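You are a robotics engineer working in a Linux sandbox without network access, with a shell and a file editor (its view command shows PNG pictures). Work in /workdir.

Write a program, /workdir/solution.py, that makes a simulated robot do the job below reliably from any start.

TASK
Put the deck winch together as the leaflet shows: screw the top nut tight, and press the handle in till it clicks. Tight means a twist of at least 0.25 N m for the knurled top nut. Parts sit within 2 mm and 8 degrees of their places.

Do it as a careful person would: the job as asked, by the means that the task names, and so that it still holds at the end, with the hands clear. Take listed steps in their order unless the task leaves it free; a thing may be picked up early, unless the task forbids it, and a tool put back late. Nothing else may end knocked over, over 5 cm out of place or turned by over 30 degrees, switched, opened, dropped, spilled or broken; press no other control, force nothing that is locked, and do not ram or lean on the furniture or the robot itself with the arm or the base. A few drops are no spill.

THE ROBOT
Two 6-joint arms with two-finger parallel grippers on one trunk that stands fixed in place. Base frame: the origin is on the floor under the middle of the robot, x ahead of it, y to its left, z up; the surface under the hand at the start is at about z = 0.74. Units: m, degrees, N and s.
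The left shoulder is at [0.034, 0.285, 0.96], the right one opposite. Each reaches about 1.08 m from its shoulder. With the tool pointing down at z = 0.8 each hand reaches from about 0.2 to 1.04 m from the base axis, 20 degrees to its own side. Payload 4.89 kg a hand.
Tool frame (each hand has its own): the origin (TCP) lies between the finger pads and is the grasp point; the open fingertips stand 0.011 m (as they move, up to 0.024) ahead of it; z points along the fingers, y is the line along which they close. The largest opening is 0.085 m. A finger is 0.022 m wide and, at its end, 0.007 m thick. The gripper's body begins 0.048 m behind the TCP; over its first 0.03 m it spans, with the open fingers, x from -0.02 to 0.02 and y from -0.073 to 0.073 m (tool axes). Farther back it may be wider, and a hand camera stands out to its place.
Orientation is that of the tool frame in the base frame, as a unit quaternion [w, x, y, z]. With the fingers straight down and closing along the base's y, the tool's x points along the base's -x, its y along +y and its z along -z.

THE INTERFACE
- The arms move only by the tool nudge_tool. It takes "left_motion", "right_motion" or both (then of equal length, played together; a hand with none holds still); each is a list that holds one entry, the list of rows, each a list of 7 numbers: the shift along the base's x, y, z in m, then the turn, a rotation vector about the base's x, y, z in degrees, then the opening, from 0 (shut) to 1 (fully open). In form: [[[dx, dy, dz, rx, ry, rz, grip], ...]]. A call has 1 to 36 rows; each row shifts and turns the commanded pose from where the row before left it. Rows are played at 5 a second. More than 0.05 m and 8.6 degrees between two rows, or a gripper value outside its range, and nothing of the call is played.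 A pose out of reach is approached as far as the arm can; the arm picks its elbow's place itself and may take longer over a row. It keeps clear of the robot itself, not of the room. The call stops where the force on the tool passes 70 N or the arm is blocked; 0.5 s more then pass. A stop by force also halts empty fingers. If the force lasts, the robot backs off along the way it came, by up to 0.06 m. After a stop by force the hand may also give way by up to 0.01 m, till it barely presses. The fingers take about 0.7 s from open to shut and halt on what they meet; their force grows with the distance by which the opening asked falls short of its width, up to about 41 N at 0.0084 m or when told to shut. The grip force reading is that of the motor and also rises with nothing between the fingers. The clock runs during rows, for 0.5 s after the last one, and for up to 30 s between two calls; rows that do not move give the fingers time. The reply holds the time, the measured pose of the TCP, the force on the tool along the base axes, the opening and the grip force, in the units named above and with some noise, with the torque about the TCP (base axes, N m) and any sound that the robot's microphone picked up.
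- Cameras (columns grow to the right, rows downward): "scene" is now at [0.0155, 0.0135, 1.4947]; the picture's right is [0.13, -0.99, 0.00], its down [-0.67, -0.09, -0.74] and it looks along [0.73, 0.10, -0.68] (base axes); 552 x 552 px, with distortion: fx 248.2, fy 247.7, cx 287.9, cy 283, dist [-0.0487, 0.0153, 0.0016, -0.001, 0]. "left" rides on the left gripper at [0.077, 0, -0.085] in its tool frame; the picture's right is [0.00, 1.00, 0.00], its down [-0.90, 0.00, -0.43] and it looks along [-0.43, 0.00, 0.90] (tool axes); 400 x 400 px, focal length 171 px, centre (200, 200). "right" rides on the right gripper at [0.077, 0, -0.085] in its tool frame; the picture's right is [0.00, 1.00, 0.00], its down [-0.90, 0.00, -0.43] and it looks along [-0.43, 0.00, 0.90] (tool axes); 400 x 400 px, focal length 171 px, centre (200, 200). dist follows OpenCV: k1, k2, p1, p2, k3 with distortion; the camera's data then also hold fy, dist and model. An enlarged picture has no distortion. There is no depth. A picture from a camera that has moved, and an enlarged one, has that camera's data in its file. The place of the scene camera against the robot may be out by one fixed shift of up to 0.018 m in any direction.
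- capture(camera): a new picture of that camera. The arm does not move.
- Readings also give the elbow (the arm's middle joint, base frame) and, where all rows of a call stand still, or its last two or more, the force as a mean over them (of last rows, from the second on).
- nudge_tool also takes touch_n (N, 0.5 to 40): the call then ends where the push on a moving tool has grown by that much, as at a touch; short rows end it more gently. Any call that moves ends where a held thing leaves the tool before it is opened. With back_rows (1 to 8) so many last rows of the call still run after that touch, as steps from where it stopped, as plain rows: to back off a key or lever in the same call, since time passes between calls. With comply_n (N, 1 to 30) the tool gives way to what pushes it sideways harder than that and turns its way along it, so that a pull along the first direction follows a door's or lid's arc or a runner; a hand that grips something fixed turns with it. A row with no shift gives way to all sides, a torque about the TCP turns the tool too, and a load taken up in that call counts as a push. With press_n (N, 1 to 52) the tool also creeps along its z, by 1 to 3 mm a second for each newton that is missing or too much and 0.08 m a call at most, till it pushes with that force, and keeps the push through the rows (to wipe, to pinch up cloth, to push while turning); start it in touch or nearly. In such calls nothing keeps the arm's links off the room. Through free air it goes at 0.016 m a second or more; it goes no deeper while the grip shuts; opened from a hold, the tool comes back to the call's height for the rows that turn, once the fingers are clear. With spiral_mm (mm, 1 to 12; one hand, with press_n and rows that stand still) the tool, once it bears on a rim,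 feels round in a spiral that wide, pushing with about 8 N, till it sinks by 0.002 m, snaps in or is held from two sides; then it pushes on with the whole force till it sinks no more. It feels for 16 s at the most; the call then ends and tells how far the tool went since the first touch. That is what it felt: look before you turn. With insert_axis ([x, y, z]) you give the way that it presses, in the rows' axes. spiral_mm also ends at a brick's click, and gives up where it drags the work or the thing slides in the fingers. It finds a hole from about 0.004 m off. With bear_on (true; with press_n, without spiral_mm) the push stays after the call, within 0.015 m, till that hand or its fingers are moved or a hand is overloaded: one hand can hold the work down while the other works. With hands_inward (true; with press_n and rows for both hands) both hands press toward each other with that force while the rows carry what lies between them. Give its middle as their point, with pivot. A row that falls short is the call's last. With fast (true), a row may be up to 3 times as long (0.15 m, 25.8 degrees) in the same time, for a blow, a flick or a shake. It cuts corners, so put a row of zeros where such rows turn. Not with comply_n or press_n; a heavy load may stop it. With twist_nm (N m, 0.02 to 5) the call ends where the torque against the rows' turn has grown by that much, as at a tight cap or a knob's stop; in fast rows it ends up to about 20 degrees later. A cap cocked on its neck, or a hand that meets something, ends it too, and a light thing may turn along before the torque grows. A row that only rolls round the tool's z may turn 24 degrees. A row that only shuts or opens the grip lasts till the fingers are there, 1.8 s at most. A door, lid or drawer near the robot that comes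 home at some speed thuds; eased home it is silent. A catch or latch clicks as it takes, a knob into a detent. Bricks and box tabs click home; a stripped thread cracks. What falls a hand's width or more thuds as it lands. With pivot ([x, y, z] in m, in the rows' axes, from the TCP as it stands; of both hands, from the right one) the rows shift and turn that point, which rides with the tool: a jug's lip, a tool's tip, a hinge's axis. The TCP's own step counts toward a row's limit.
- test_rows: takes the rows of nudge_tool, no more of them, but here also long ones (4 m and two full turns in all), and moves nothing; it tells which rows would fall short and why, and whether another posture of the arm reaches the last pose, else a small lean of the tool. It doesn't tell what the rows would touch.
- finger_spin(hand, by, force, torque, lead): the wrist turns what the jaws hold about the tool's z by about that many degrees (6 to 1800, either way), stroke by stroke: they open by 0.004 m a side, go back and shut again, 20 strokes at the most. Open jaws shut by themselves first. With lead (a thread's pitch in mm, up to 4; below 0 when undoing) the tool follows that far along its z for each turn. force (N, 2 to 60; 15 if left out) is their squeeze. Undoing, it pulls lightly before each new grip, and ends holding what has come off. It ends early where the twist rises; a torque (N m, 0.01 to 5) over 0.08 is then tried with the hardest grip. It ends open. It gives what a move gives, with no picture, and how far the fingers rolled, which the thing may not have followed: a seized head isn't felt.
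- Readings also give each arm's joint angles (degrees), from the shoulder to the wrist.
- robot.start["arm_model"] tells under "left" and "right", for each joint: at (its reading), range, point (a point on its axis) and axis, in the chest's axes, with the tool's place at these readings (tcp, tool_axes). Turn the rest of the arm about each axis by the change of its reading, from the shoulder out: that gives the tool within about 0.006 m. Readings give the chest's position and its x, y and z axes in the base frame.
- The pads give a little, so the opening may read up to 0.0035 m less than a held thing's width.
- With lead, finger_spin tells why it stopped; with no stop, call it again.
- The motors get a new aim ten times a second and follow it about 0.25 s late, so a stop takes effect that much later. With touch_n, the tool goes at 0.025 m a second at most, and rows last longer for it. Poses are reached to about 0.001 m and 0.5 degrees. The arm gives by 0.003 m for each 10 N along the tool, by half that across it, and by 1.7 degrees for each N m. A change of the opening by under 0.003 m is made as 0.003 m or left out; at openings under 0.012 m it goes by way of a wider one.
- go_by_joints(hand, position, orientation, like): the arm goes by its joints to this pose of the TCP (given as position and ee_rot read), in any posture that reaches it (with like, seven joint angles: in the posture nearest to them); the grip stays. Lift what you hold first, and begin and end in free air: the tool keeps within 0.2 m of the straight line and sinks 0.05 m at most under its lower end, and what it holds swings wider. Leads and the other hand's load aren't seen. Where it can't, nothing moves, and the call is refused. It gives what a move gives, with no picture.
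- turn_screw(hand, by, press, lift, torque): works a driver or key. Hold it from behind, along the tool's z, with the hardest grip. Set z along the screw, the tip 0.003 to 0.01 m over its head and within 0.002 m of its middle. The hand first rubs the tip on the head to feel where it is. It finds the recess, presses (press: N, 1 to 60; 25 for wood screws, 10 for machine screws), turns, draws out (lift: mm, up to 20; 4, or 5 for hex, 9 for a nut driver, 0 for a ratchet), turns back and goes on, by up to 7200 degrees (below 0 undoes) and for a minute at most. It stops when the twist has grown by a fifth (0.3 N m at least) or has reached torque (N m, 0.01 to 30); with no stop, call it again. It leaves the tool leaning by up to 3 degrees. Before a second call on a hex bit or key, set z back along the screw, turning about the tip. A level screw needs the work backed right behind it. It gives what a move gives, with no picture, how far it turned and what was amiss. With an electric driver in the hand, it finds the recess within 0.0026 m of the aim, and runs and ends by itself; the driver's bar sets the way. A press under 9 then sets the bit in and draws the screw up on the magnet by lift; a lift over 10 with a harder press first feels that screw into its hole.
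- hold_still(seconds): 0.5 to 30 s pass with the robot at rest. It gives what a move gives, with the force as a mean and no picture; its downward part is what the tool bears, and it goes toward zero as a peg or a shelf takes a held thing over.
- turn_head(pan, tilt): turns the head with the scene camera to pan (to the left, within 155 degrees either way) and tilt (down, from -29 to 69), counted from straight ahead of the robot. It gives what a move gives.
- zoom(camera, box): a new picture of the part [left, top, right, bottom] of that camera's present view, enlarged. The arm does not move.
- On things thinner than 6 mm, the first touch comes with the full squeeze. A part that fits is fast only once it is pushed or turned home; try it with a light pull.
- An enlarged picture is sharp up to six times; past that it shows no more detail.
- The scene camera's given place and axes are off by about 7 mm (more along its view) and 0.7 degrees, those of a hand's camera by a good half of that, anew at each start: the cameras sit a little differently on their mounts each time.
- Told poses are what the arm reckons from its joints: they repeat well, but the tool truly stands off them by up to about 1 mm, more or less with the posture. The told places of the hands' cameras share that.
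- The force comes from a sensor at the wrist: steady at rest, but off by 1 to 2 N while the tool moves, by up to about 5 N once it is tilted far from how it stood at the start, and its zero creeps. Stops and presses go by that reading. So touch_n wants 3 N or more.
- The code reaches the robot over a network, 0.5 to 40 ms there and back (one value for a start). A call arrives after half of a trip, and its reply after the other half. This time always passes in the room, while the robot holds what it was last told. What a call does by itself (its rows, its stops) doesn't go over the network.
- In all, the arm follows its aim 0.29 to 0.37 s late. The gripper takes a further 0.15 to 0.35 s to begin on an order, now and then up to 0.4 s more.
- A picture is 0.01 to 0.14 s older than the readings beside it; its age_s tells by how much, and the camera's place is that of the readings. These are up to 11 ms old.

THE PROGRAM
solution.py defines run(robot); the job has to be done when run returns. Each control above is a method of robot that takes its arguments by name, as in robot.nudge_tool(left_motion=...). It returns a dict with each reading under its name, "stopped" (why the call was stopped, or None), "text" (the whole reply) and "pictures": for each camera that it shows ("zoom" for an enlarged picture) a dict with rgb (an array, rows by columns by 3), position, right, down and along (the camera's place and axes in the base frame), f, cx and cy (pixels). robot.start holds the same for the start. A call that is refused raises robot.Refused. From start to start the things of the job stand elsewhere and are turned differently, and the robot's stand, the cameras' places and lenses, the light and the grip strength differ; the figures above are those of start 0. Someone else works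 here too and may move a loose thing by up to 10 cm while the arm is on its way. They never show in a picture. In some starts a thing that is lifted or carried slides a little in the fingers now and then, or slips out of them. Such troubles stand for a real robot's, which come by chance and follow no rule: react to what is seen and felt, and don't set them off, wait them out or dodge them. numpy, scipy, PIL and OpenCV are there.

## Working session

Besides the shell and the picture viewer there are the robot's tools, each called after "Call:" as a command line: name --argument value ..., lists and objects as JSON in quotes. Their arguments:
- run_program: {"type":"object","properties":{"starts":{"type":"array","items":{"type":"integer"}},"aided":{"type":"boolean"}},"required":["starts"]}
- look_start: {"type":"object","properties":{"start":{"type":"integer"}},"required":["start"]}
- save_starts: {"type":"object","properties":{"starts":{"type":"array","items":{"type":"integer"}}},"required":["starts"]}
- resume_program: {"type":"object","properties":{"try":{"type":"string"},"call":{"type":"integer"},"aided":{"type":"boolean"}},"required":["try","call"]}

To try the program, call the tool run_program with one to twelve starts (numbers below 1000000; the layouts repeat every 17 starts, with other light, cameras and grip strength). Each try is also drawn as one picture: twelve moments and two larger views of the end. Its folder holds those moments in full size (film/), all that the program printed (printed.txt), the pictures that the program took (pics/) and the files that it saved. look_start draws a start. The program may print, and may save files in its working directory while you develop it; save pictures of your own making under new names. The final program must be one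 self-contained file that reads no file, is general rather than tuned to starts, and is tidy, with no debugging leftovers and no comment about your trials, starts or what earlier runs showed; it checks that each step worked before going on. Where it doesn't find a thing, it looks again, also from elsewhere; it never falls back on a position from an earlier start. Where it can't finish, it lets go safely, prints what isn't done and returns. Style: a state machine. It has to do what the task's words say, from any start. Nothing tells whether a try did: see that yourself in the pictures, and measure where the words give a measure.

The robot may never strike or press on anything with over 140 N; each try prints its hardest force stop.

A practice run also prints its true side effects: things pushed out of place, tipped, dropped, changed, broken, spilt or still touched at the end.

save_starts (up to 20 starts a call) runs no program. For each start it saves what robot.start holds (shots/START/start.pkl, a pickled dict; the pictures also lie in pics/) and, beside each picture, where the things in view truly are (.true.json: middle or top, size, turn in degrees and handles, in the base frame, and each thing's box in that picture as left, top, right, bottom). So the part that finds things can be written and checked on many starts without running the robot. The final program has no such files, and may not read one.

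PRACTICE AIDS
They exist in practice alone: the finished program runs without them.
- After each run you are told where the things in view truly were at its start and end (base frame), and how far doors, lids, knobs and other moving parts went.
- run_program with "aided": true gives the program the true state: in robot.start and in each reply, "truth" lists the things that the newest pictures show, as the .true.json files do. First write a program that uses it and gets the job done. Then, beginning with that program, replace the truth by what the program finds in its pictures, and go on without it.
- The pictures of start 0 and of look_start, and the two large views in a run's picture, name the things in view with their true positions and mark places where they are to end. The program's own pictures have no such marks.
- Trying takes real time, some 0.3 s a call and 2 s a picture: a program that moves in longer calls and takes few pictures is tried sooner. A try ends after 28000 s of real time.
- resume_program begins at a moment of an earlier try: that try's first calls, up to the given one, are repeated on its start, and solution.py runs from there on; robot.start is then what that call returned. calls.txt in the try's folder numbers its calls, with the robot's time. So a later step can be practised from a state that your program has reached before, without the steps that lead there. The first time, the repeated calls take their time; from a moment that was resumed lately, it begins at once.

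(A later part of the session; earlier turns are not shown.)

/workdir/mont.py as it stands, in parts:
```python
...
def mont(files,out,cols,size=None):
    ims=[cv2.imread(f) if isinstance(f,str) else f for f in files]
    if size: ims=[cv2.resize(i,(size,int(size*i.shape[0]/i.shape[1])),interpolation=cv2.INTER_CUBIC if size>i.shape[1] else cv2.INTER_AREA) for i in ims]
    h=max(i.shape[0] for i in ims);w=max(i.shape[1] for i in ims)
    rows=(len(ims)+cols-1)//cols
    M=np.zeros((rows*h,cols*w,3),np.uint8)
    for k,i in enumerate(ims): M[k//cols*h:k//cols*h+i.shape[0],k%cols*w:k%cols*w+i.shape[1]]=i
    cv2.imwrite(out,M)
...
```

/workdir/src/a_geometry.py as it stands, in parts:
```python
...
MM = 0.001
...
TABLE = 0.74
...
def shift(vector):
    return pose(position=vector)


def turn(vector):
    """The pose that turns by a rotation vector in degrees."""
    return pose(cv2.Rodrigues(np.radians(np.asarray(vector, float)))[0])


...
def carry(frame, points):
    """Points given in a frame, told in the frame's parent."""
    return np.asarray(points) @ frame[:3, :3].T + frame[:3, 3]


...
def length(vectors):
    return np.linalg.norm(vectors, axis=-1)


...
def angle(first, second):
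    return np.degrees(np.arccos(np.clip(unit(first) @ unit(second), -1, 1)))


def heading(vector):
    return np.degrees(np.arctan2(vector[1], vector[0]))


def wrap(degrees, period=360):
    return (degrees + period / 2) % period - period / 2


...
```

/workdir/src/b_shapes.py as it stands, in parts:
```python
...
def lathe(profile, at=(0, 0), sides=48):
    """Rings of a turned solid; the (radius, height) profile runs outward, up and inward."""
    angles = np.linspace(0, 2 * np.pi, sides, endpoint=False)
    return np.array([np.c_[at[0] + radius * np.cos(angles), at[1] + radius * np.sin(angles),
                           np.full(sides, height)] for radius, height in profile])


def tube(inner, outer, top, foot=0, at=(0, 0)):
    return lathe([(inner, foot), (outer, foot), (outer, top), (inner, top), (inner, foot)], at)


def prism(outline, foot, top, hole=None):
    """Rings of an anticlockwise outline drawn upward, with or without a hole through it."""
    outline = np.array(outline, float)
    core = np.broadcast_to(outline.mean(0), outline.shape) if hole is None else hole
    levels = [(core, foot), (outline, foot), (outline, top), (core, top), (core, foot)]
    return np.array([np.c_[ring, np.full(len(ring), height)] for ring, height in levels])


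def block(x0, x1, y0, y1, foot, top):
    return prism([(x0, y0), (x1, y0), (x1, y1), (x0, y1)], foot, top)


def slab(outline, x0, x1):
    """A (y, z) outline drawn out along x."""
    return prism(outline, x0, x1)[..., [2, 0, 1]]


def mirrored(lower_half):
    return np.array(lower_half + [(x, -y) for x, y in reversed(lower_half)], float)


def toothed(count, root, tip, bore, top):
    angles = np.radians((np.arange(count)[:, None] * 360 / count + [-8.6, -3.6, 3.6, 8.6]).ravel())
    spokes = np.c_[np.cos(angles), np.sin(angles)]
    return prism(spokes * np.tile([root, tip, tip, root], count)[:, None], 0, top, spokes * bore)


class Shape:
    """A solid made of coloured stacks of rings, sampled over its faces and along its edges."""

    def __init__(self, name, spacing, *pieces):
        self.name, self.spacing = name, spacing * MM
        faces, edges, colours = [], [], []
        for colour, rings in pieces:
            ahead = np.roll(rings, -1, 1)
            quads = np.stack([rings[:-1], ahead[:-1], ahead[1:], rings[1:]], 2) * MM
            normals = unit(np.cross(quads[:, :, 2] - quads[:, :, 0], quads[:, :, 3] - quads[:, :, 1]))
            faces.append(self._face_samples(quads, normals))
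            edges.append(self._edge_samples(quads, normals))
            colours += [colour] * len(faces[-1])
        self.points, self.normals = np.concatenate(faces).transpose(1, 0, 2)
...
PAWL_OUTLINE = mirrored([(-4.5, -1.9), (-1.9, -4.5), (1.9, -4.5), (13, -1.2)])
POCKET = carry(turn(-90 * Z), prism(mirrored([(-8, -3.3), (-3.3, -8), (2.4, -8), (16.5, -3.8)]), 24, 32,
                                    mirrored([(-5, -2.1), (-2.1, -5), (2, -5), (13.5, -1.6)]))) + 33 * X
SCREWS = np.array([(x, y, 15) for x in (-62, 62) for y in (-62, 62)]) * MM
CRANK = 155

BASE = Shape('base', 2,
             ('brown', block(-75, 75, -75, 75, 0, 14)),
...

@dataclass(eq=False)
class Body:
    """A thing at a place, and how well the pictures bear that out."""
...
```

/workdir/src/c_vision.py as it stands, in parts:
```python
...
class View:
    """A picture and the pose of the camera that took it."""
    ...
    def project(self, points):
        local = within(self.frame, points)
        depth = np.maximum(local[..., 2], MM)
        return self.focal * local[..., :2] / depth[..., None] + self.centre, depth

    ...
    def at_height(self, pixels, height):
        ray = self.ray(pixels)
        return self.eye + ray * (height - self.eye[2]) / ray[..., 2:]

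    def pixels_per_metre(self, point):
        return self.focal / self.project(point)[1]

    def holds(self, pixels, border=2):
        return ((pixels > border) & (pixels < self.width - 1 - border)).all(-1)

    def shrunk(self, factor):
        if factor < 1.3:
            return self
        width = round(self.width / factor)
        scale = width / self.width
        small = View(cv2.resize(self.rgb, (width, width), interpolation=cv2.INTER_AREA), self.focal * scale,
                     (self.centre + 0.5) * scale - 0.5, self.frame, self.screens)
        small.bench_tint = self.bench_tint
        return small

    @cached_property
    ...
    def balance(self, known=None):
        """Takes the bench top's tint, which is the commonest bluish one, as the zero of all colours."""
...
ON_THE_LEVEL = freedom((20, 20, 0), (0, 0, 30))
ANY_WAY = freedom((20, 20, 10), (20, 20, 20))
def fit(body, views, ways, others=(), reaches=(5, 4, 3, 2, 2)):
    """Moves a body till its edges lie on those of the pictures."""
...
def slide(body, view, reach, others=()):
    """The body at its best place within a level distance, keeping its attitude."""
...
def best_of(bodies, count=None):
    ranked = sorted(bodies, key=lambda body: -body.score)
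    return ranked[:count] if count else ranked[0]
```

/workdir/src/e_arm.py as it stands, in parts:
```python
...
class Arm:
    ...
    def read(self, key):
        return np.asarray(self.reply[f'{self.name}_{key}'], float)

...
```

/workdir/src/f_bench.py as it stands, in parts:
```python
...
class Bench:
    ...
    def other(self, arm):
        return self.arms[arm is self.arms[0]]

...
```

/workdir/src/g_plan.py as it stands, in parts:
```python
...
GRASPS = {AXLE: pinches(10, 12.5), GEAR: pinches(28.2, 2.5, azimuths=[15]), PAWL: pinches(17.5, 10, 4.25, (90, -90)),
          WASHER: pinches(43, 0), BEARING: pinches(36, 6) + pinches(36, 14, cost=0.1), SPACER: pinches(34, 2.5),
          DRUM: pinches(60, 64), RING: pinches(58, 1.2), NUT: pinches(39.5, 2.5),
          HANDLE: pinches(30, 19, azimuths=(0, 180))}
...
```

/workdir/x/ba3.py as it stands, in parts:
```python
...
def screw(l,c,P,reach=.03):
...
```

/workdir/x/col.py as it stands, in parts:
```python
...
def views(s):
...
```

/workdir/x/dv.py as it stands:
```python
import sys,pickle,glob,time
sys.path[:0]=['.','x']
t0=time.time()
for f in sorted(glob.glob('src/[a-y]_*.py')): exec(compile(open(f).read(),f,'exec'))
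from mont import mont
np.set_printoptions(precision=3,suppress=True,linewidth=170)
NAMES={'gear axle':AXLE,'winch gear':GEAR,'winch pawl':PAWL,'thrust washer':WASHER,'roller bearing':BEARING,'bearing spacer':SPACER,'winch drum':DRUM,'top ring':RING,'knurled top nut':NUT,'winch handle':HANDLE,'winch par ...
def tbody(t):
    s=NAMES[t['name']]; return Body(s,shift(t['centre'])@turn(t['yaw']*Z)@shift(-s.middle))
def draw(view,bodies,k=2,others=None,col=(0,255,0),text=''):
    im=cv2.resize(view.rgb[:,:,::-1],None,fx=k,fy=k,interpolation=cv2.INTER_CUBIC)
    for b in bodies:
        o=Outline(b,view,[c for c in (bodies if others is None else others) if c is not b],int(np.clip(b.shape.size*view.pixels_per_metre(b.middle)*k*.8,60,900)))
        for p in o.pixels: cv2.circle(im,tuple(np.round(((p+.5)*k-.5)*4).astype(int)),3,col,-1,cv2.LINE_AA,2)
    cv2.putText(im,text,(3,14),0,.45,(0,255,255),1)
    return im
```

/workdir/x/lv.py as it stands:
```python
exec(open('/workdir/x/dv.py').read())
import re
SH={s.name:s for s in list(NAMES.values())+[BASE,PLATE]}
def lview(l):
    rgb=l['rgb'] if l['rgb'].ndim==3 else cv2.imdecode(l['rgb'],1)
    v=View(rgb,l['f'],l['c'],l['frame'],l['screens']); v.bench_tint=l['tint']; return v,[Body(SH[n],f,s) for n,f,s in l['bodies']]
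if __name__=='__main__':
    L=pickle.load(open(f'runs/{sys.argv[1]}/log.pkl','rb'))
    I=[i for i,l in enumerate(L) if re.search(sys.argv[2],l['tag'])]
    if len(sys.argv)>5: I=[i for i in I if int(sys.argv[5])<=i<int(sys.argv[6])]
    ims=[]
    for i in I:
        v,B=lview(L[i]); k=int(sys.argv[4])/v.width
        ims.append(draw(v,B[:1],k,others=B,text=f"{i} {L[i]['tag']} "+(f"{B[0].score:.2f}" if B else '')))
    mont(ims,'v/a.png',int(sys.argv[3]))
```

```bash
cd /workdir; grep -A22 '^top nut' runs/010_start2/printed.txt | cut -c1-250; head -16 runs/010_start2/printed.txt| cut -c1-250; echo; grep -v -E ' (up|down|open|above) ' runs/010_start6/printed.txt | head -42| cut -c1-250; python x/lv.py 010_start6 '.' 5 380 12 30; cp v/a.png v/b.png; python x/lv.py 010_start2 '.' 5 380 21 30;  python -c "
import cv2,numpy as np
cv2.imwrite('v/a.png',np.vstack([cv2.imread('v/a.png'),cv2.imread('v/b.png')]))"
```

```text
top nut left lean 0 call 90 269
   over [ 0.01 -0.75  0.    0.    0.   -0.1 ] 0.97
   hover [-0.13  0.12  0.    0.    0.   -2.69] 0.80
   both free [-0.01  0.05 -0.22  0.86 -0.16  0.01] 0.89
   96 down [-0.12  0.34  1.06 -0.08  0.05 -0.3 ] F [ 0.  -0.6 -0.5] M [0.08 0.01 0.  ] w 55.6 0.1 
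   98 shut [-0.12  0.44  1.06 -0.08  0.05 -0.41] F [ 0.  -0.2 -0.1] M [0.01 0.02 0.  ] w 40.0 32.0 
   gripped [ 0.06  0.09 -0.    0.   -0.   -0.5 ] 0.85
   100 up [-0.53  0.25 50.49 -0.08  0.05 -0.3 ] F [ 0.2 -0.3 -1.7] M [ 0.04  0.04 -0.02] w 40.0 31.8 
   102 above [ 0.06 -0.33 17.95  0.32 -0.16  0.01] F [ 0.1 -0.2 -1. ] M [0.03 0.01 0.  ] w 40.0 32.3 
   held [-0.07  0.11  0.    0.   -0.02  4.05] 0.85
   104 enter [-0.54 -0.33  9.65  0.32 -0.16  0.01] F [ 0.  -0.4 -1.1] M [ 0.05  0.01 -0.01] w 40.0 32.0 
   105 seat [-0.44 -0.13  6.55 -0.03 -0.23  0.01] F [-0.5 -0.1 -0.2] M [ 0.06 -0.04  0.  ] w 40.0 31.8 ['stopped in row 5 (left hand): TOUCH']
   106 press [-0.44 -0.13  6.55 -0.03 -0.23  0.01] F [-1.1  0.3  3.4] M [0.06 0.01 0.  ] w 40.0 31.8 
   107 turn [ -0.24   0.07   6.25   0.12  -0.03 -49.79] F [-0.5  0.2  5.4] M [0.04 0.05 0.05] w 40.0 32.3 
   108 turn [ -0.04   0.07   5.85   0.11  -0.03 -99.45] F [-0.4 -0.3  3.3] M [0.07 0.02 0.03] w 40.0 32.2 
   109 turn [   0.16   -0.13    5.55    0.23   -0.16 -149.64] F [-0.9  0.2  5. ] M [0.06 0.05 0.04] w 40.0 32.1 
   110 spin [   0.26   -0.03    2.55    0.27    0.15 -149.52] F [-0.5 -0.5 -0.5] M [ 0.06 -0.05  0.  ] w 60.1 0.0 ['fingers rolled: 720.0', 'strokes: 5']
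   truth [([0.74, 0.0, 0.868], 165.0, 0, [0.862, 0.874])]
   112 spin [-0.14 -0.23  2.05  0.21 -0.14  4.05] F [-0.1 -0.6 -0.5] M [ 0.07 -0.01 -0.02] w 60.3 0.1 ['fingers rolled: 191.0', 'strokes: 4', 'stopped: the twist at the wrist rose to the torque asked for']
   truth [([0.74, 0.0, 0.867], -24.0, 0, [0.861, 0.873])]
handle right lean 0 call 114 431
   over [-0.14 -0.15  0.    0.    0.    0.02] 0.86
   hover [ 0.15 -0.48  0.    0.    0.   -0.06] 0.85
cal 40 40 0.18754146987585082 [ 3.7   0.47 -0.03  0.21 -2.93  4.07 -4.94 -0.07 -0.38 -0.05  0.03  0.03 -0.06  0.03  0.04  2.91 -2.16 -0.85 -0.03 -0.05 -0.08 -0.06  0.02  0.    0.02 -0.03] [ 0.74 -0.    0.74] 0.07355584490303382
True 69.81480383872986
pawl left lean -10 call 28 71
   over [ 0.7  -0.78  0.    0.    0.    0.5 ] 1.05
   hover [-0.08  0.07  0.    0.    0.   -0.75] 0.95
   both free [-0.1  -0.02 -0.19 -0.16  0.33 -0.29] 1.00
   35 down [-0.52  0.38  0.22  0.02  0.01  0.46] F [-0.2  0.   0.6] M [-0.04 -0.02 -0.01] w 33.5 0.1 
   37 shut [-0.52  0.48  0.32  0.05  0.05 -0.05] F [ 0.3 -0.3  0.8] M [0.   0.05 0.02] w 17.7 34.0 
   gripped [ 0.17  0.27  0.03  0.03 -0.   -0.14] 0.77
   39 up [-0.13  0.49 50.24  0.05  0.05 -0.05] F [ 0.2 -0.1  0.1] M [ 0.    0.02 -0.01] w 17.7 33.7 
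   41 above [-0.39 -0.54 12.43 -0.02 -0.11  0.06] F [-0.2 -0.2 -0.5] M [ 0.03 -0.03  0.  ] w 17.7 34.3 
   held [-0.  0.  0. -0.  0. -0.] 0.00
   43 enter [-0.08 -0.64  4.03  0.09 -0.11  0.05] F [-0.1  0.4 -0.4] M [-0.01 -0.01  0.01] w 17.7 33.6 
   44 seat [-0.28 -0.65  0.03  0.09 -0.11  0.05] F [-0.2 -0.5  0.7] M [ 0.08 -0.06 -0.01] w 17.7 33.4 ['stopped in row 6 (left hand): TOUCH']
   45 press [-0.28 -0.65  0.03  0.09 -0.11  0.05] F [-3.4  1.2 11.8] M [0.08 0.06 0.  ] w 17.7 34.1 
   46 open [-0.38 -0.65  0.03 -0.02 -0.11  0.06] F [-0.2 -0.5 -0.1] M [ 0.05 -0.02 -0.01] w 24.4 0.0 

cal 41 41 0.1900311537634909 [ 4.79 -2.39  0.76  0.23  2.06 -4.2  -9.02  0.09 -0.28 -0.24 -0.06  0.03 -0.02 -0.   -0.03  4.25  0.95 -2.28  0.6  -0.26 -0.51  0.01 -0.01 -0.06 -0.02 -0.06] [0.84 0.05 0.74] -0.0597902680988993
True 68.93777513504028
pawl no plan
drum right lean 10 call 28 70
   over [ 0.13 -0.3   0.    0.    0.   -6.05] 0.78
   hover [ 0.13  0.3   0.    0.    0.   -0.  ] 0.88
   both free [ 0.    0.16  0.35 -0.05 -0.1   0.95] 0.82
   36 shut [-0.23 -0.07  0.92 -0.13  0.07  0.02] F [-0.7 -0.5 -0.4] M [0.22 0.02 0.03] w 58.8 39.8 
   gripped [ 0.24  0.28 -0.04  0.36  0.    2.05] 0.82
   held [ 0.22  0.33 -0.04 -0.5  -0.01 -2.81] 0.86
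   42 enter [  0.39  -0.47 105.33   0.07  -0.17   0.06] F [ 0.1 -0.3 -3.8] M [ 0.09  0.03 -0.01] w 58.8 39.3 
   44 seat [ 0.76  0.36 23.13 -0.04 -0.2   0.05] F [-0.3 -0.5  0.7] M [0.24 0.08 0.01] w 56.0 27.6 ['stopped in row 21 (right hand): TOUCH']
   45 spiral [-0.43 -0.14 21.43  0.24 -0.13  0.66] F [-1.6 -0.2 11. ] M [-0.42 -0.22 -0.08] w 58.0 41.0 ['the right tool went since the first touch: [-0.0008, -0.0005, -0.0017]']
   46 press [-0.63  0.26 21.53  0.36 -0.2  -0.39] F [-1.   0.6 10.2] M [-0.72 -0.39 -0.07] w 58.0 40.2 
   done [  0.     0.   -11.26   0.     0.    -5.58] 0.54
   truth [(array([-6.2, -3.5, 68. ]), 74.0, 0, [0.764, 0.852])]
top ring left lean 0 call 49 176
   over [-0.28  0.34  0.    0.    0.   -5.24] 1.05
   hover [0.11 0.22 0.   0.   0.   8.81] 0.91
   both free [ 0.19  0.11 -0.75  0.35  0.38  5.57] 1.00
   58 shut [ 0.89  0.26  0.41  0.2   0.02 -0.28] F [0.6 0.5 0.5] M [-0.06  0.06  0.01] w 57.6 40.3 
   gripped [ 0.21 -0.07 -0.   -0.   -0.07 19.54] 0.76
   held [  0.03  -0.01   0.     0.03  -0.01 -15.5 ] 0.74
   64 enter [-0.41 -0.4  17.4  -0.21  0.18  0.23] F [0.1 0.3 0.8] M [-0.04 -0.02  0.02] w 57.6 39.7 
   65 seat [-0.51 -0.4   0.4  -0.21  0.18  0.23] F [0.7 0.2 1.8] M [-0.02  0.04  0.  ] w 57.6 40.0 ['stopped in row 15 (left hand): TOUCH']
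   66 press [-0.51 -0.4   0.3  -0.01 -0.08  0.23] F [-1.4  1.  12. ] M [0.07 0.02 0.03] w 57.6 39.9 
   done [ 0.    0.   -0.55  0.    0.   -2.01] 0.68
   truth [(array([ -0.2,  -1.5, 117. ]), -111.0, 2, [0.852, 0.863])]
top nut left lean 0 call 69 235
   over [-0.46  0.2   0.    0.    0.    0.68] 0.96
   hover [ 0.02 -0.11  0.    0.    0.   -0.94] 0.82
   both free [-0.02 -0.05  0.02 -0.85  0.04 -0.94] 0.89
   77 shut [-0.2   0.39 -0.45 -0.11  0.16 -0.17] F [0.1 0.4 0.2] M [-0.06  0.    0.01] w 38.8 39.8 
   gripped [ 0.09  0.06 -0.    0.01 -0.01 -4.76] 0.88
   held [ 0.04 -0.01  0.    0.   -0.   -1.34] 0.87
   83 enter [ 0.24 -0.13 10.08  0.12 -0.01  0.12] F [ 0.1 -0.2 -0.1] M [ 0.03 -0.01  0.01] w 38.8 39.8 
   84 seat [ 0.14  0.07  6.38  0.12 -0.01  0.12] F [ 0.5 -0.2  0.9] M [0.03 0.08 0.01] w 38.8 40.1 ['stopped in row 4 (left hand): TOUCH']
   85 press [0.14 0.07 6.38 0.01 0.   0.12] F [0.1 0.  4.2] M [0.   0.13 0.02] w 38.8 40.5 
   86 turn [  0.34   0.27   6.08  -0.06   0.07 -49.64] F [0.3 0.5 4.5] M [-0.05  0.07  0.07] w 38.8 39.6 
   87 turn [  0.64   0.27   5.78  -0.03   0.04 -99.71] F [1.  0.3 2.7] M [-0.03  0.09  0.05] w 38.8 40.2 
   88 turn [   0.84   -0.03    5.48   -0.     -0.11 -150.  ] F [0.3 0.6 3.1] M [-0.1  -0.03  0.04] w 38.8 39.9 
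   89 spin [   0.44   -0.13    1.48   -0.28   -1.01 -150.  ] F [ 0.  -0.2 -0.1] M [ 0.01 -0.01 -0.01] w 58.0 0.0 ['fingers rolled: 720.0', 'strokes: 5']
```

View /workdir/v/a.png

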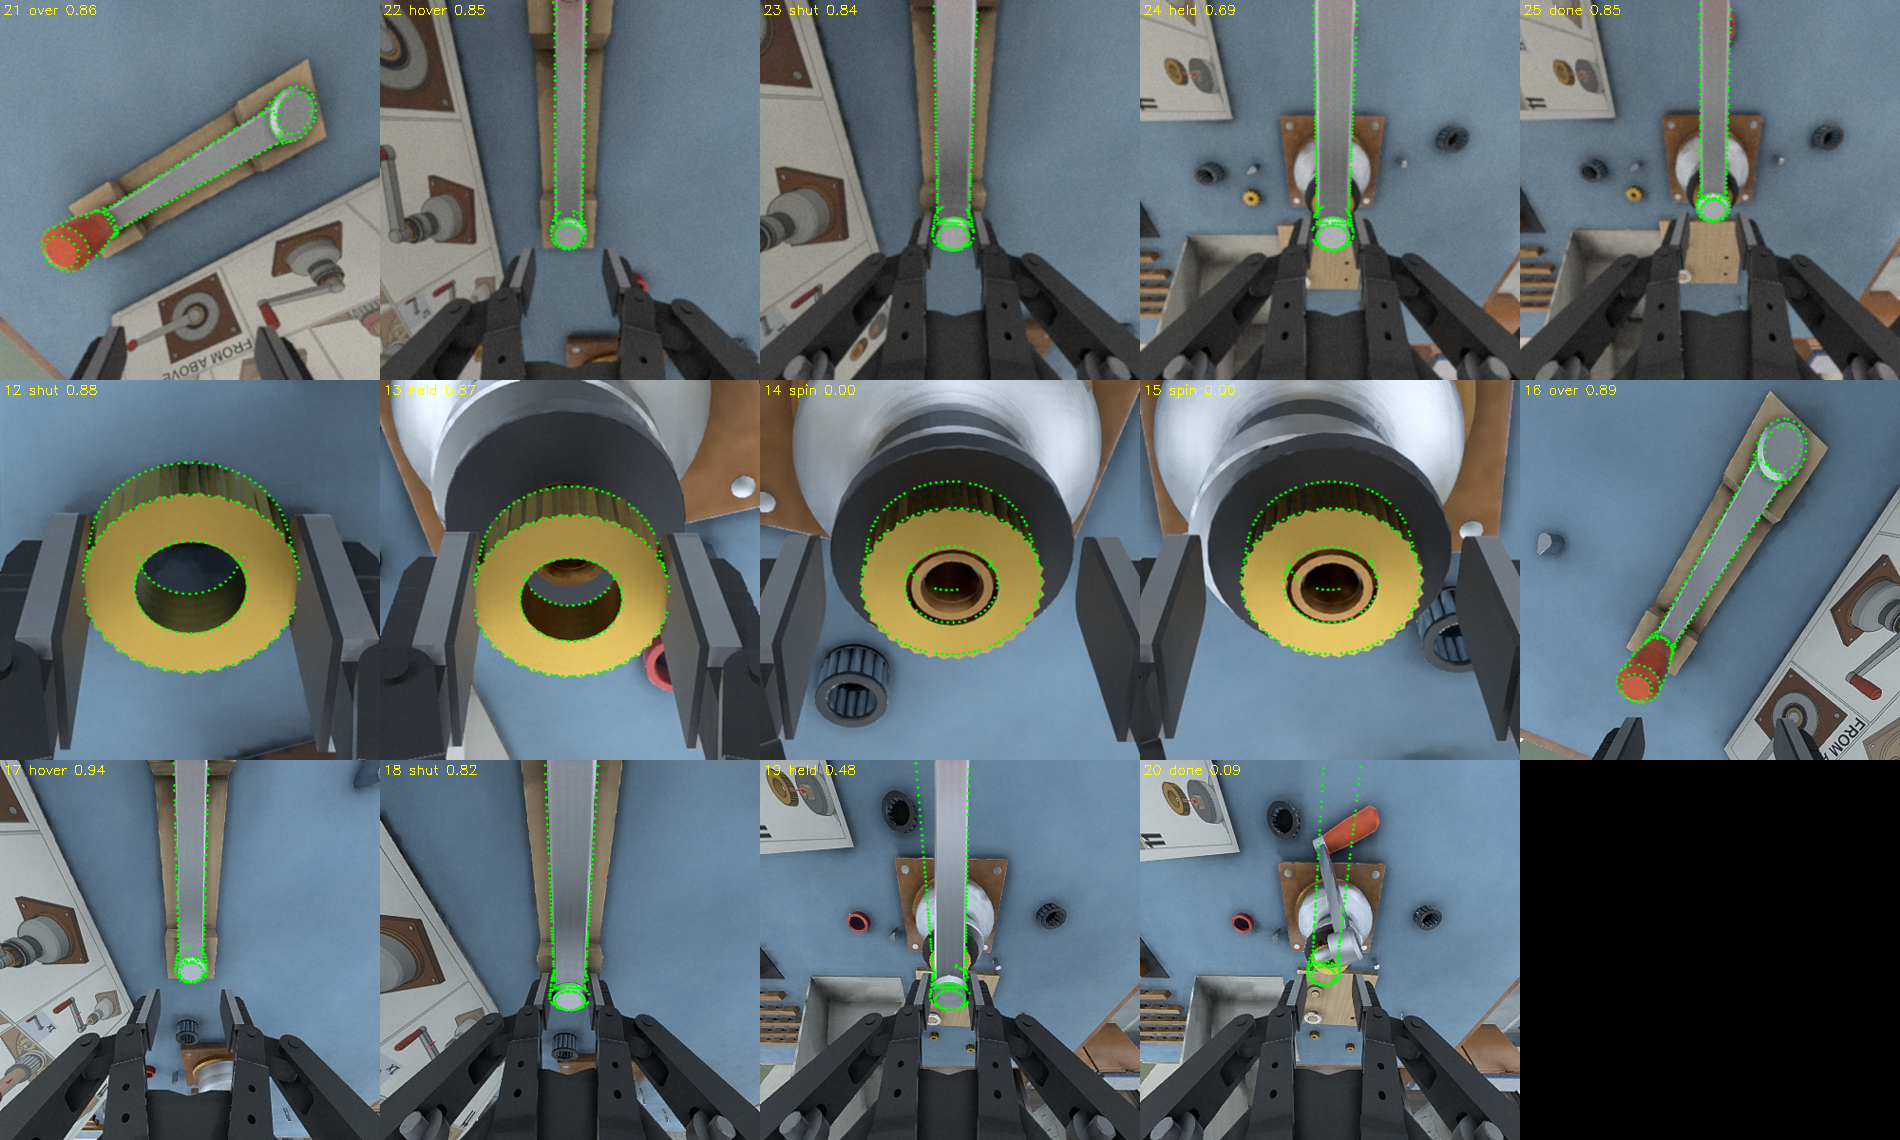

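```bash
cd /workdir
python - <<'E'
def sub(f,a,b):
    s=open(f).read(); assert a in s,(f,a); open(f,'w').write(s.replace(a,b))
f='src/b_shapes.py'
s=open(f).read()
a=s.index("BASE = Shape("); b=s.index("@dataclass(eq=False)\nclass Body")
s=s[:a]+'''ROUND = 0

BASE = Shape('base', 2, 180,
             ('brass', lathe([(57, 14), (57, 22), (55, 24), (16.5, 24), (16.5, 50), (12, 50), (12, 111), (9.7, 112),
                              (9.7, 132.5), (9, 133.5), (6.8, 133.5), (6.8, 116), (0, 116), (0, 14), (57, 14)])),
             ('brass', tube(5.7, 10.5, 34, 24, (0, 32))), ('brass', tube(5.7, 10.5, 34, 24, (0, -32))),
             ('brass', POCKET), ('brass', POCKET * [-1, -1, 1]),
             ('brown', block(-75, 75, -75, 75, 0, 14)),
             *[('steel', lathe([(0, 14), (5.4, 14), (0, 15.5), (0, 14)], screw[:2] / MM, 16)) for screw in SCREWS])
BOARD = Shape('parts board', 3, 360,
              ('wood', block(-95, 95, -85, 85, 0, 12)),
              ('wood', lathe([(0, 12), (16, 12), (16, 21), (11.5, 21), (11.5, 26), (0, 26), (0, 12)], (-52, 48))),
              ('wood', lathe([(0, 12), (20, 12), (20, 21), (9, 21), (9, 26), (0, 26), (0, 12)], (40, 45))))
REST = Shape('handle rest', 3, 360,
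             ('wood', block(-100, -50, -25, 25, 0, 23)), ('wood', block(-50, 60, -25, 25, 0, 6)),
             ('wood', block(60, 100, -25, 25, 0, 28)))
LEAFLET = Shape('leaflet', 8, 360,
                ('paper', block(-210, 210, -96, 96, 0, 2)),
                ('paper', slab([(-96, 2), (-92, 2), (54, 263), (50, 265)], -210, 210)),
                *[('paper', slab([(-90, 2), (85, 2), (20, 200)], x - 2, x + 2)) for x in (-126, 126)])

AXLE = Shape('gear axle', 1, ROUND,
             ('steel', lathe([(0, 0), (3.9, 0), (5, 1.1), (5, 26.9), (3.9, 28), (0, 28), (0, 0)])))
GEAR = Shape('gear', 1, 30, ('gold', toothed(12, 11.7, 14.4, 5.3, 14)))
PAWL = Shape('pawl', 1, 360, ('steel', prism(PAWL_OUTLINE, 0, 20)))
WASHER = Shape('thrust washer', 1.5, ROUND, ('white', tube(12.5, 21.2, 5)))
BEARING = Shape('roller bearing', 1.5, ROUND,
                ('black', tube(12.5, 18, 2)), ('steel', tube(12.5, 18, 20, 2)), ('black', tube(12.5, 18, 22, 20)))
SPACER = Shape('bearing spacer', 1.5, ROUND, ('red', tube(12.5, 17, 12)))
DRUM = Shape('drum', 2.5, ROUND,
             ('steel', lathe([(49, 0), (53, 0), (53, 27), (48, 35), (28, 49), (26, 53), (26, 70), (30, 78), (30, 87),
                              (29, 88), (18.5, 88), (18.5, 30), (49, 29), (49, 0)])))
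RING = Shape('top ring', 1.5, ROUND, ('black', tube(10.4, 29, 8)))
NUT = Shape('top nut', 1.5, ROUND, ('gold', tube(10.2, 19.5, 12)))
HANDLE = Shape('handle', 2, 360,
               ('red', lathe([(0, 36), (11.3, 36), (13.3, 70), (13, 98.5), (9, 103), (0, 103), (0, 36)], (CRANK, 0))),
               ('steel', lathe([(0, 0), (5, 0), (6.1, 1.2), (6.1, 17.5), (15, 17.5), (15, 36), (11, 39), (0, 39), (0, 0)])),
               ('steel', prism(mirrored([(10, -11), (CRANK - 8, -8.5)]), 23, 35)),
               ('steel', tube(0, 12, 36, 22, (CRANK, 0))))


'''+s[b:]
s=s.replace('''    """A solid made of coloured stacks of rings, sampled over its faces and along its edges."""

    def __init__(self, name, spacing, *pieces):
        self.name, self.spacing = name, spacing * MM
''','''    """A solid made of coloured stacks of rings, sampled every so many mm over its faces and along its edges.

    It looks the same again after a turn by its period; its first piece's colour is the one to spot it by.
    """

    def __init__(self, name, spacing, period, *pieces):
        self.name, self.spacing, self.period, self.cue = name, spacing * MM, period, pieces[0][0]
''').replace("CRANK = 155\n\nROUND","CRANK = 155\nROUND")
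open(f,'w').write(s)
f='src/c_vision.py'
sub(f,'''        if factor < 1.3:
            return self
        width = round(self.width / factor)
        scale = width / self.width
        small = View(cv2.resize(self.rgb, (width, width), interpolation=cv2.INTER_AREA), self.focal * scale,
                     (self.centre + 0.5) * scale - 0.5, self.frame, self.screens)
        small.bench_tint = self.bench_tint
        return small
''','''        """The picture made so small that a body spans about so many pixels."""
        width = round(self.width * pixels / (body.shape.size * self.pixels_per_metre(body.middle)))
        if not 30 < width < 0.8 * self.width:
            return self
        scale = width / self.width
        small = View(cv2.resize(self.rgb, (width, width), interpolation=cv2.INTER_AREA), self.focal * scale,
                     (self.centre + 0.5) * scale - 0.5, self.frame, self.screens)
        small.bench_tint = self.bench_tint
        return small
''')
sub(f,"def shrunk(self, factor):","def shrunk(self, body, pixels):")
E
cat > src/c_wfind.py <<'E'
# ---------------------------------------------------------------- recognising things

UPRIGHT = [(0, 0)]
TUMBLED = {PAWL: [(90, 16.5)], DRUM: [(111, 0), (20, 0)],
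           HANDLE: [(90, 0), (-90, 0), (45, 0), (-45, 0), (0, 15), (40, 15), (-40, 15)]}
LOOK_ALIKES = {'steel': ('paper', 'white'), 'white': ('paper', 'steel'), 'paper': ('steel', 'white')}
LIKELY, SURE = 0.42, 0.7


def attitudes(shape, tips):
    """Turns that tip a shape by given angles about its x and its y, and then head it every way."""
    for roll, pitch in tips:
        for yaw in range(0, 360 if roll or pitch else max(shape.period, 1), 10 if shape.size > 0.15 else 15):
            yield turn(yaw * Z) @ turn(pitch * Y) @ turn(roll * X)


def levels(place, radius, bodies):
    """The heights of the low, level surfaces near a place."""
    tops = [body.points[(body.shape.normals @ body.frame[2, :3] > 0.99) & (length(body.points[:, :2] - place[:2]) < radius), 2]
            for body in bodies if length(body.middle - place) < body.shape.size + radius]
    heights = np.concatenate(tops + [[TABLE]])
    return heights[heights < TABLE + 0.06]


def spots(view, colour, radius, known, count=8):
    """The middles of the patches of a colour on the bench that no known body accounts for."""
    covered = np.zeros(view.rgb.shape[:2], np.uint8)
    for body in known:
        alike = np.isin(body.shape.colours, (colour, *LOOK_ALIKES.get(colour, ()))) | (body.shape.size < 0.1)
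        pixels = view.project(body.points[alike])[0]
        if len(pixels := pixels[view.holds(pixels, 0)].astype(int)):
            dots = np.zeros_like(covered)
            dots[pixels[:, 1], pixels[:, 0]] = 1
            girth = 2 * int(min(body.shape.spacing * view.pixels_per_metre(body.middle), 20)) + 5
            covered |= cv2.dilate(dots, np.ones((girth, girth), np.uint8))
    places = view.at_height(np.indices(covered.shape).T, TABLE + radius)
    on_bench = (abs(places[..., :2] - [0.72, 0]) < [0.45, 0.68]).all(2)
    blur = max(1.5, 0.7 * radius * view.pixels_per_metre(places[view.width // 2, view.width // 2]))
    density = cv2.GaussianBlur(view.colour(colour) * on_bench * (1 - covered), (0, 0), blur)
    for _ in range(count):
        _, peak, _, pixel = cv2.minMaxLoc(density)
        if peak < 0.17:
            return
        yield np.array(pixel, float)
        cv2.circle(density, pixel, int(3 * blur), 0, -1)


def refine(body, views, ways, others):
    """Fits a body to shrunk pictures first, and then to finer ones."""
    for pixels in 80, 260:
        body = fit(body, [view.shrunk(body, pixels) for view in views], ways, others, (3, 3, 2, 2))
    return body


def recognise(shape, tips, pixel, views, others):
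    """The best fit of a shape, tipped in one of the given ways, to what lies at a pixel of the first view."""
    view, guesses = views[0], []
    level = levels(view.at_height(pixel, TABLE + 0.02), 0.008, others).max()
    for attitude in attitudes(shape, tips):
        points = carry(attitude, shape.points)
        patch = points[(shape.colours == shape.cue) & (shape.normals @ attitude[2, :3] > 0.3)].mean(0)
        foot = TABLE if shape.size > 0.15 else level
        guesses.append(Body(shape, shift(view.at_height(pixel, foot + patch[2] - points[:, 2].min()) - patch) @ attitude))
    small = view.shrunk(guesses[0], 60)
    slid = [slide(guess, small, 0.2 * shape.size, others) for guess in guesses]
    ways = ANY_WAY if tips is not UPRIGHT or shape is HANDLE else ON_THE_LEVEL
    return best_of(refine(guess, views, ways, others) for guess in best_of(slid, 4))


def clash(one, other):
    """Whether two bodies claim the same room."""
    if length(one.middle - other.middle) > (one.shape.size + other.shape.size) / 2:
        return False
    small, large = sorted((one, other), key=lambda body: body.shape.size)
    return np.median(KDTree(large.points).query(small.points[::7])[0]) < 0.004 + 0.08 * small.shape.size


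def take_stock(wanted, views, known, tumbled=False):
    """Finds as many of the wanted shapes as the views show, one colour after another."""
    found = []
    for colour in dict.fromkeys(shape.cue for shape in wanted):
        shapes, candidates = [shape for shape in dict.fromkeys(wanted) if shape.cue == colour], []
        for view in views:
            for pixel in spots(view, colour, min(min(shape.size / 6, 0.01 if shape is HANDLE else 0.05) for shape in shapes),
                               known + found):
                trials = [(shape, UPRIGHT) for shape in shapes] + [
                    (shape, TUMBLED.get(shape, [(30, 0), (90, 0)])) for shape in shapes if tumbled or shape is HANDLE]
                for shape, tips in trials:
                    if not any(body.score > SURE and length(view.project(body.points)[0] - pixel).min() < 12 for body in candidates):
                        candidates.append(recognise(shape, tips, pixel, [view], known + found))
        for body in sorted(candidates, key=lambda body: -body.score):
            missing = wanted.count(body.shape) - sum(other.shape is body.shape for other in found)
            if missing and body.score > LIKELY and not any(clash(body, other) for other in found):
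                found.append(body)
    return found


E
cat > x/f1.py <<'E'
exec(open('/workdir/x/col.py').read().split("if __name__")[0])
ims=[]
def report(F,B):
    for f in F:
        t=min((b for b in B if b.shape is f.shape),key=lambda b:length(b.middle-f.middle),default=f)
        print('  ',f.shape.name,'%.2f'%f.score,(f.middle-t.middle)/MM,'yaw %.0f tilt %.0f'%(wrap(heading(f.frame[:3,0])-heading(t.frame[:3,0]),f.shape.period or 1),angle(f.axis,Z)))
if __name__=='__main__':
  for s in (1,3,8):
    V,B=views(s); t=time.time()
    sc=V[-2]; print(sc.balance())
    F=take_stock([BASE,BOARD,REST,LEAFLET,LEAFLET],[sc],[]); print(time.time()-t); report(F,B); ims.append(draw(sc,F,1.2))
    T=[v for v in V if v.tag=='tile']
    for h in('left','right'):
        k=None
        for v in T:
            if v.h==h: k=v.balance(k)
    K=[b for b in B if b.shape not in GRASPS]
    F=take_stock([DRUM,SPACER,HANDLE],T,K);print(time.time()-t)
    F+=take_stock([NUT,GEAR,GEAR,RING,BEARING,BEARING,WASHER,AXLE,AXLE,PAWL,PAWL],T,K+F);print(time.time()-t); report(F,B)
  mont(ims,'v/a.png',3)
E
sed -i 's/+\[BASE,PLATE\]/+[BASE]/' x/lv.py; python x/f1.py
```

```text
[ 5.   -0.24  0.01]
3.7846128940582275
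   base 0.61 [-4.45  3.69  0.  ] yaw 1 tilt 0
   parts board 0.83 [-4.12  3.22  0.  ] yaw 0 tilt 0
   leaflet 0.73 [ 2.82  5.94 -0.5 ] yaw 2 tilt 0
   leaflet 0.63 [-3.27  4.75 -0.5 ] yaw 1 tilt 0
14.339118957519531
26.75861096382141
   drum 0.77 [ 0.41 -0.16  0.  ] yaw 0 tilt 0
   bearing spacer 0.93 [-2.1  -0.73  0.  ] yaw -0 tilt 0
   handle 0.86 [ 0.47  0.66 -1.77] yaw 0 tilt 1
   top nut 0.92 [-1.11  0.62  0.  ] yaw 0 tilt 0
   gear 0.59 [0.08 0.94 0.  ] yaw 9 tilt 0
   gear 0.50 [-0.17  1.42  0.  ] yaw 9 tilt 0
   top ring 0.85 [-1.25  0.44  0.  ] yaw -0 tilt 0
   roller bearing 0.59 [ 0.28 -0.05  0.  ] yaw 0 tilt 0
   roller bearing 0.57 [-0.07 -0.08  0.  ] yaw 0 tilt 0
   thrust washer 1.01 [-1.32  1.6   5.5 ] yaw 0 tilt 0
   pawl 0.74 [-1.73  0.64  0.  ] yaw -2 tilt 0
   gear axle 0.74 [-0.5   0.26  0.  ] yaw -0 tilt 0
   pawl 0.73 [-0.42 -0.86  0.  ] yaw 0 tilt 0
   gear axle 0.72 [-0.62 -1.25  0.  ] yaw -0 tilt 0
[ 4.98 -0.33  0.02]
3.1361663341522217
   base 0.55 [ 6.03  8.34 -0.  ] yaw 90 tilt 0
   parts board 0.84 [ 7.08 10.7   0.  ] yaw 1 tilt 0
   leaflet 0.83 [ 8.56 12.16 -0.5 ] yaw 0 tilt 0
   leaflet 0.70 [ 9.09  8.68 -0.5 ] yaw -0 tilt 0
12.639105796813965
24.792765140533447
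   drum 0.88 [0.09 0.29 0.  ] yaw -0 tilt 0
   bearing spacer 0.96 [-0.37  0.03  0.  ] yaw -0 tilt 0
   handle 0.87 [-0.97 -0.27 -1.38] yaw 0 tilt 11
   top nut 1.00 [-0.34  0.61  0.  ] yaw -0 tilt 0
   gear 0.67 [-0.65  0.13  0.  ] yaw 8 tilt 0
   gear 0.49 [-0.33 -0.68  0.  ] yaw 9 tilt 0
   top ring 1.03 [-0.13  0.08  0.  ] yaw 0 tilt 0
   roller bearing 0.67 [0.4  0.15 0.  ] yaw 0 tilt 0
   roller bearing 0.53 [-0.5  -0.42  0.  ] yaw -0 tilt 0
   thrust washer 0.99 [-0.39  2.    5.5 ] yaw -0 tilt 0
   gear axle 0.93 [0.06 0.14 0.  ] yaw 0 tilt 0
   gear axle 0.75 [-0.8  -0.55  0.  ] yaw -0 tilt 0
   pawl 0.72 [-2.27  3.23 14.  ] yaw -1 tilt 0
[ 5.02 -0.31  0.02]
3.004312515258789
   base 0.59 [  4.93 -11.24   0.  ] yaw 0 tilt 0
   parts board 0.86 [  4.48 -12.25   0.  ] yaw -0 tilt 0
   handle rest 0.57 [  8.46 -14.76   0.  ] yaw -0 tilt 0
   leaflet 0.73 [  3.37 -12.21  -0.5 ] yaw 0 tilt 0
   leaflet 0.71 [ 10.56 -11.48  -0.5 ] yaw 0 tilt 0
12.267486810684204
23.639074325561523
   drum 0.89 [0.4  0.74 0.  ] yaw 0 tilt 0
   bearing spacer 1.10 [0.4  0.08 0.  ] yaw -0 tilt 0
   handle 0.91 [ 0.96  0.07 -5.74] yaw 0 tilt 17
   top nut 0.97 [-0.4  -0.06  0.  ] yaw -0 tilt 0
   gear 0.59 [-0.59  0.82 -0.  ] yaw 9 tilt 0
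   gear 0.54 [-0.29  1.02 -0.  ] yaw 8 tilt 0
   top ring 0.76 [-0.6   0.92  0.  ] yaw 0 tilt 0
   roller bearing 0.52 [-0.1  -0.41  0.  ] yaw -0 tilt 0
   roller bearing 0.51 [-0.13 -0.32  0.  ] yaw -0 tilt 0
   thrust washer 0.72 [-3.65  2.63  5.5 ] yaw 0 tilt 0
   gear axle 0.83 [0.03 0.58 0.  ] yaw 0 tilt 0
   gear axle 0.72 [-0.38  0.31  0.  ] yaw -0 tilt 0
   pawl 0.71 [-0.52  0.26  0.  ] yaw -1 tilt 0
   pawl 0.70 [0.02 0.92 0.  ] yaw 1 tilt 0
```

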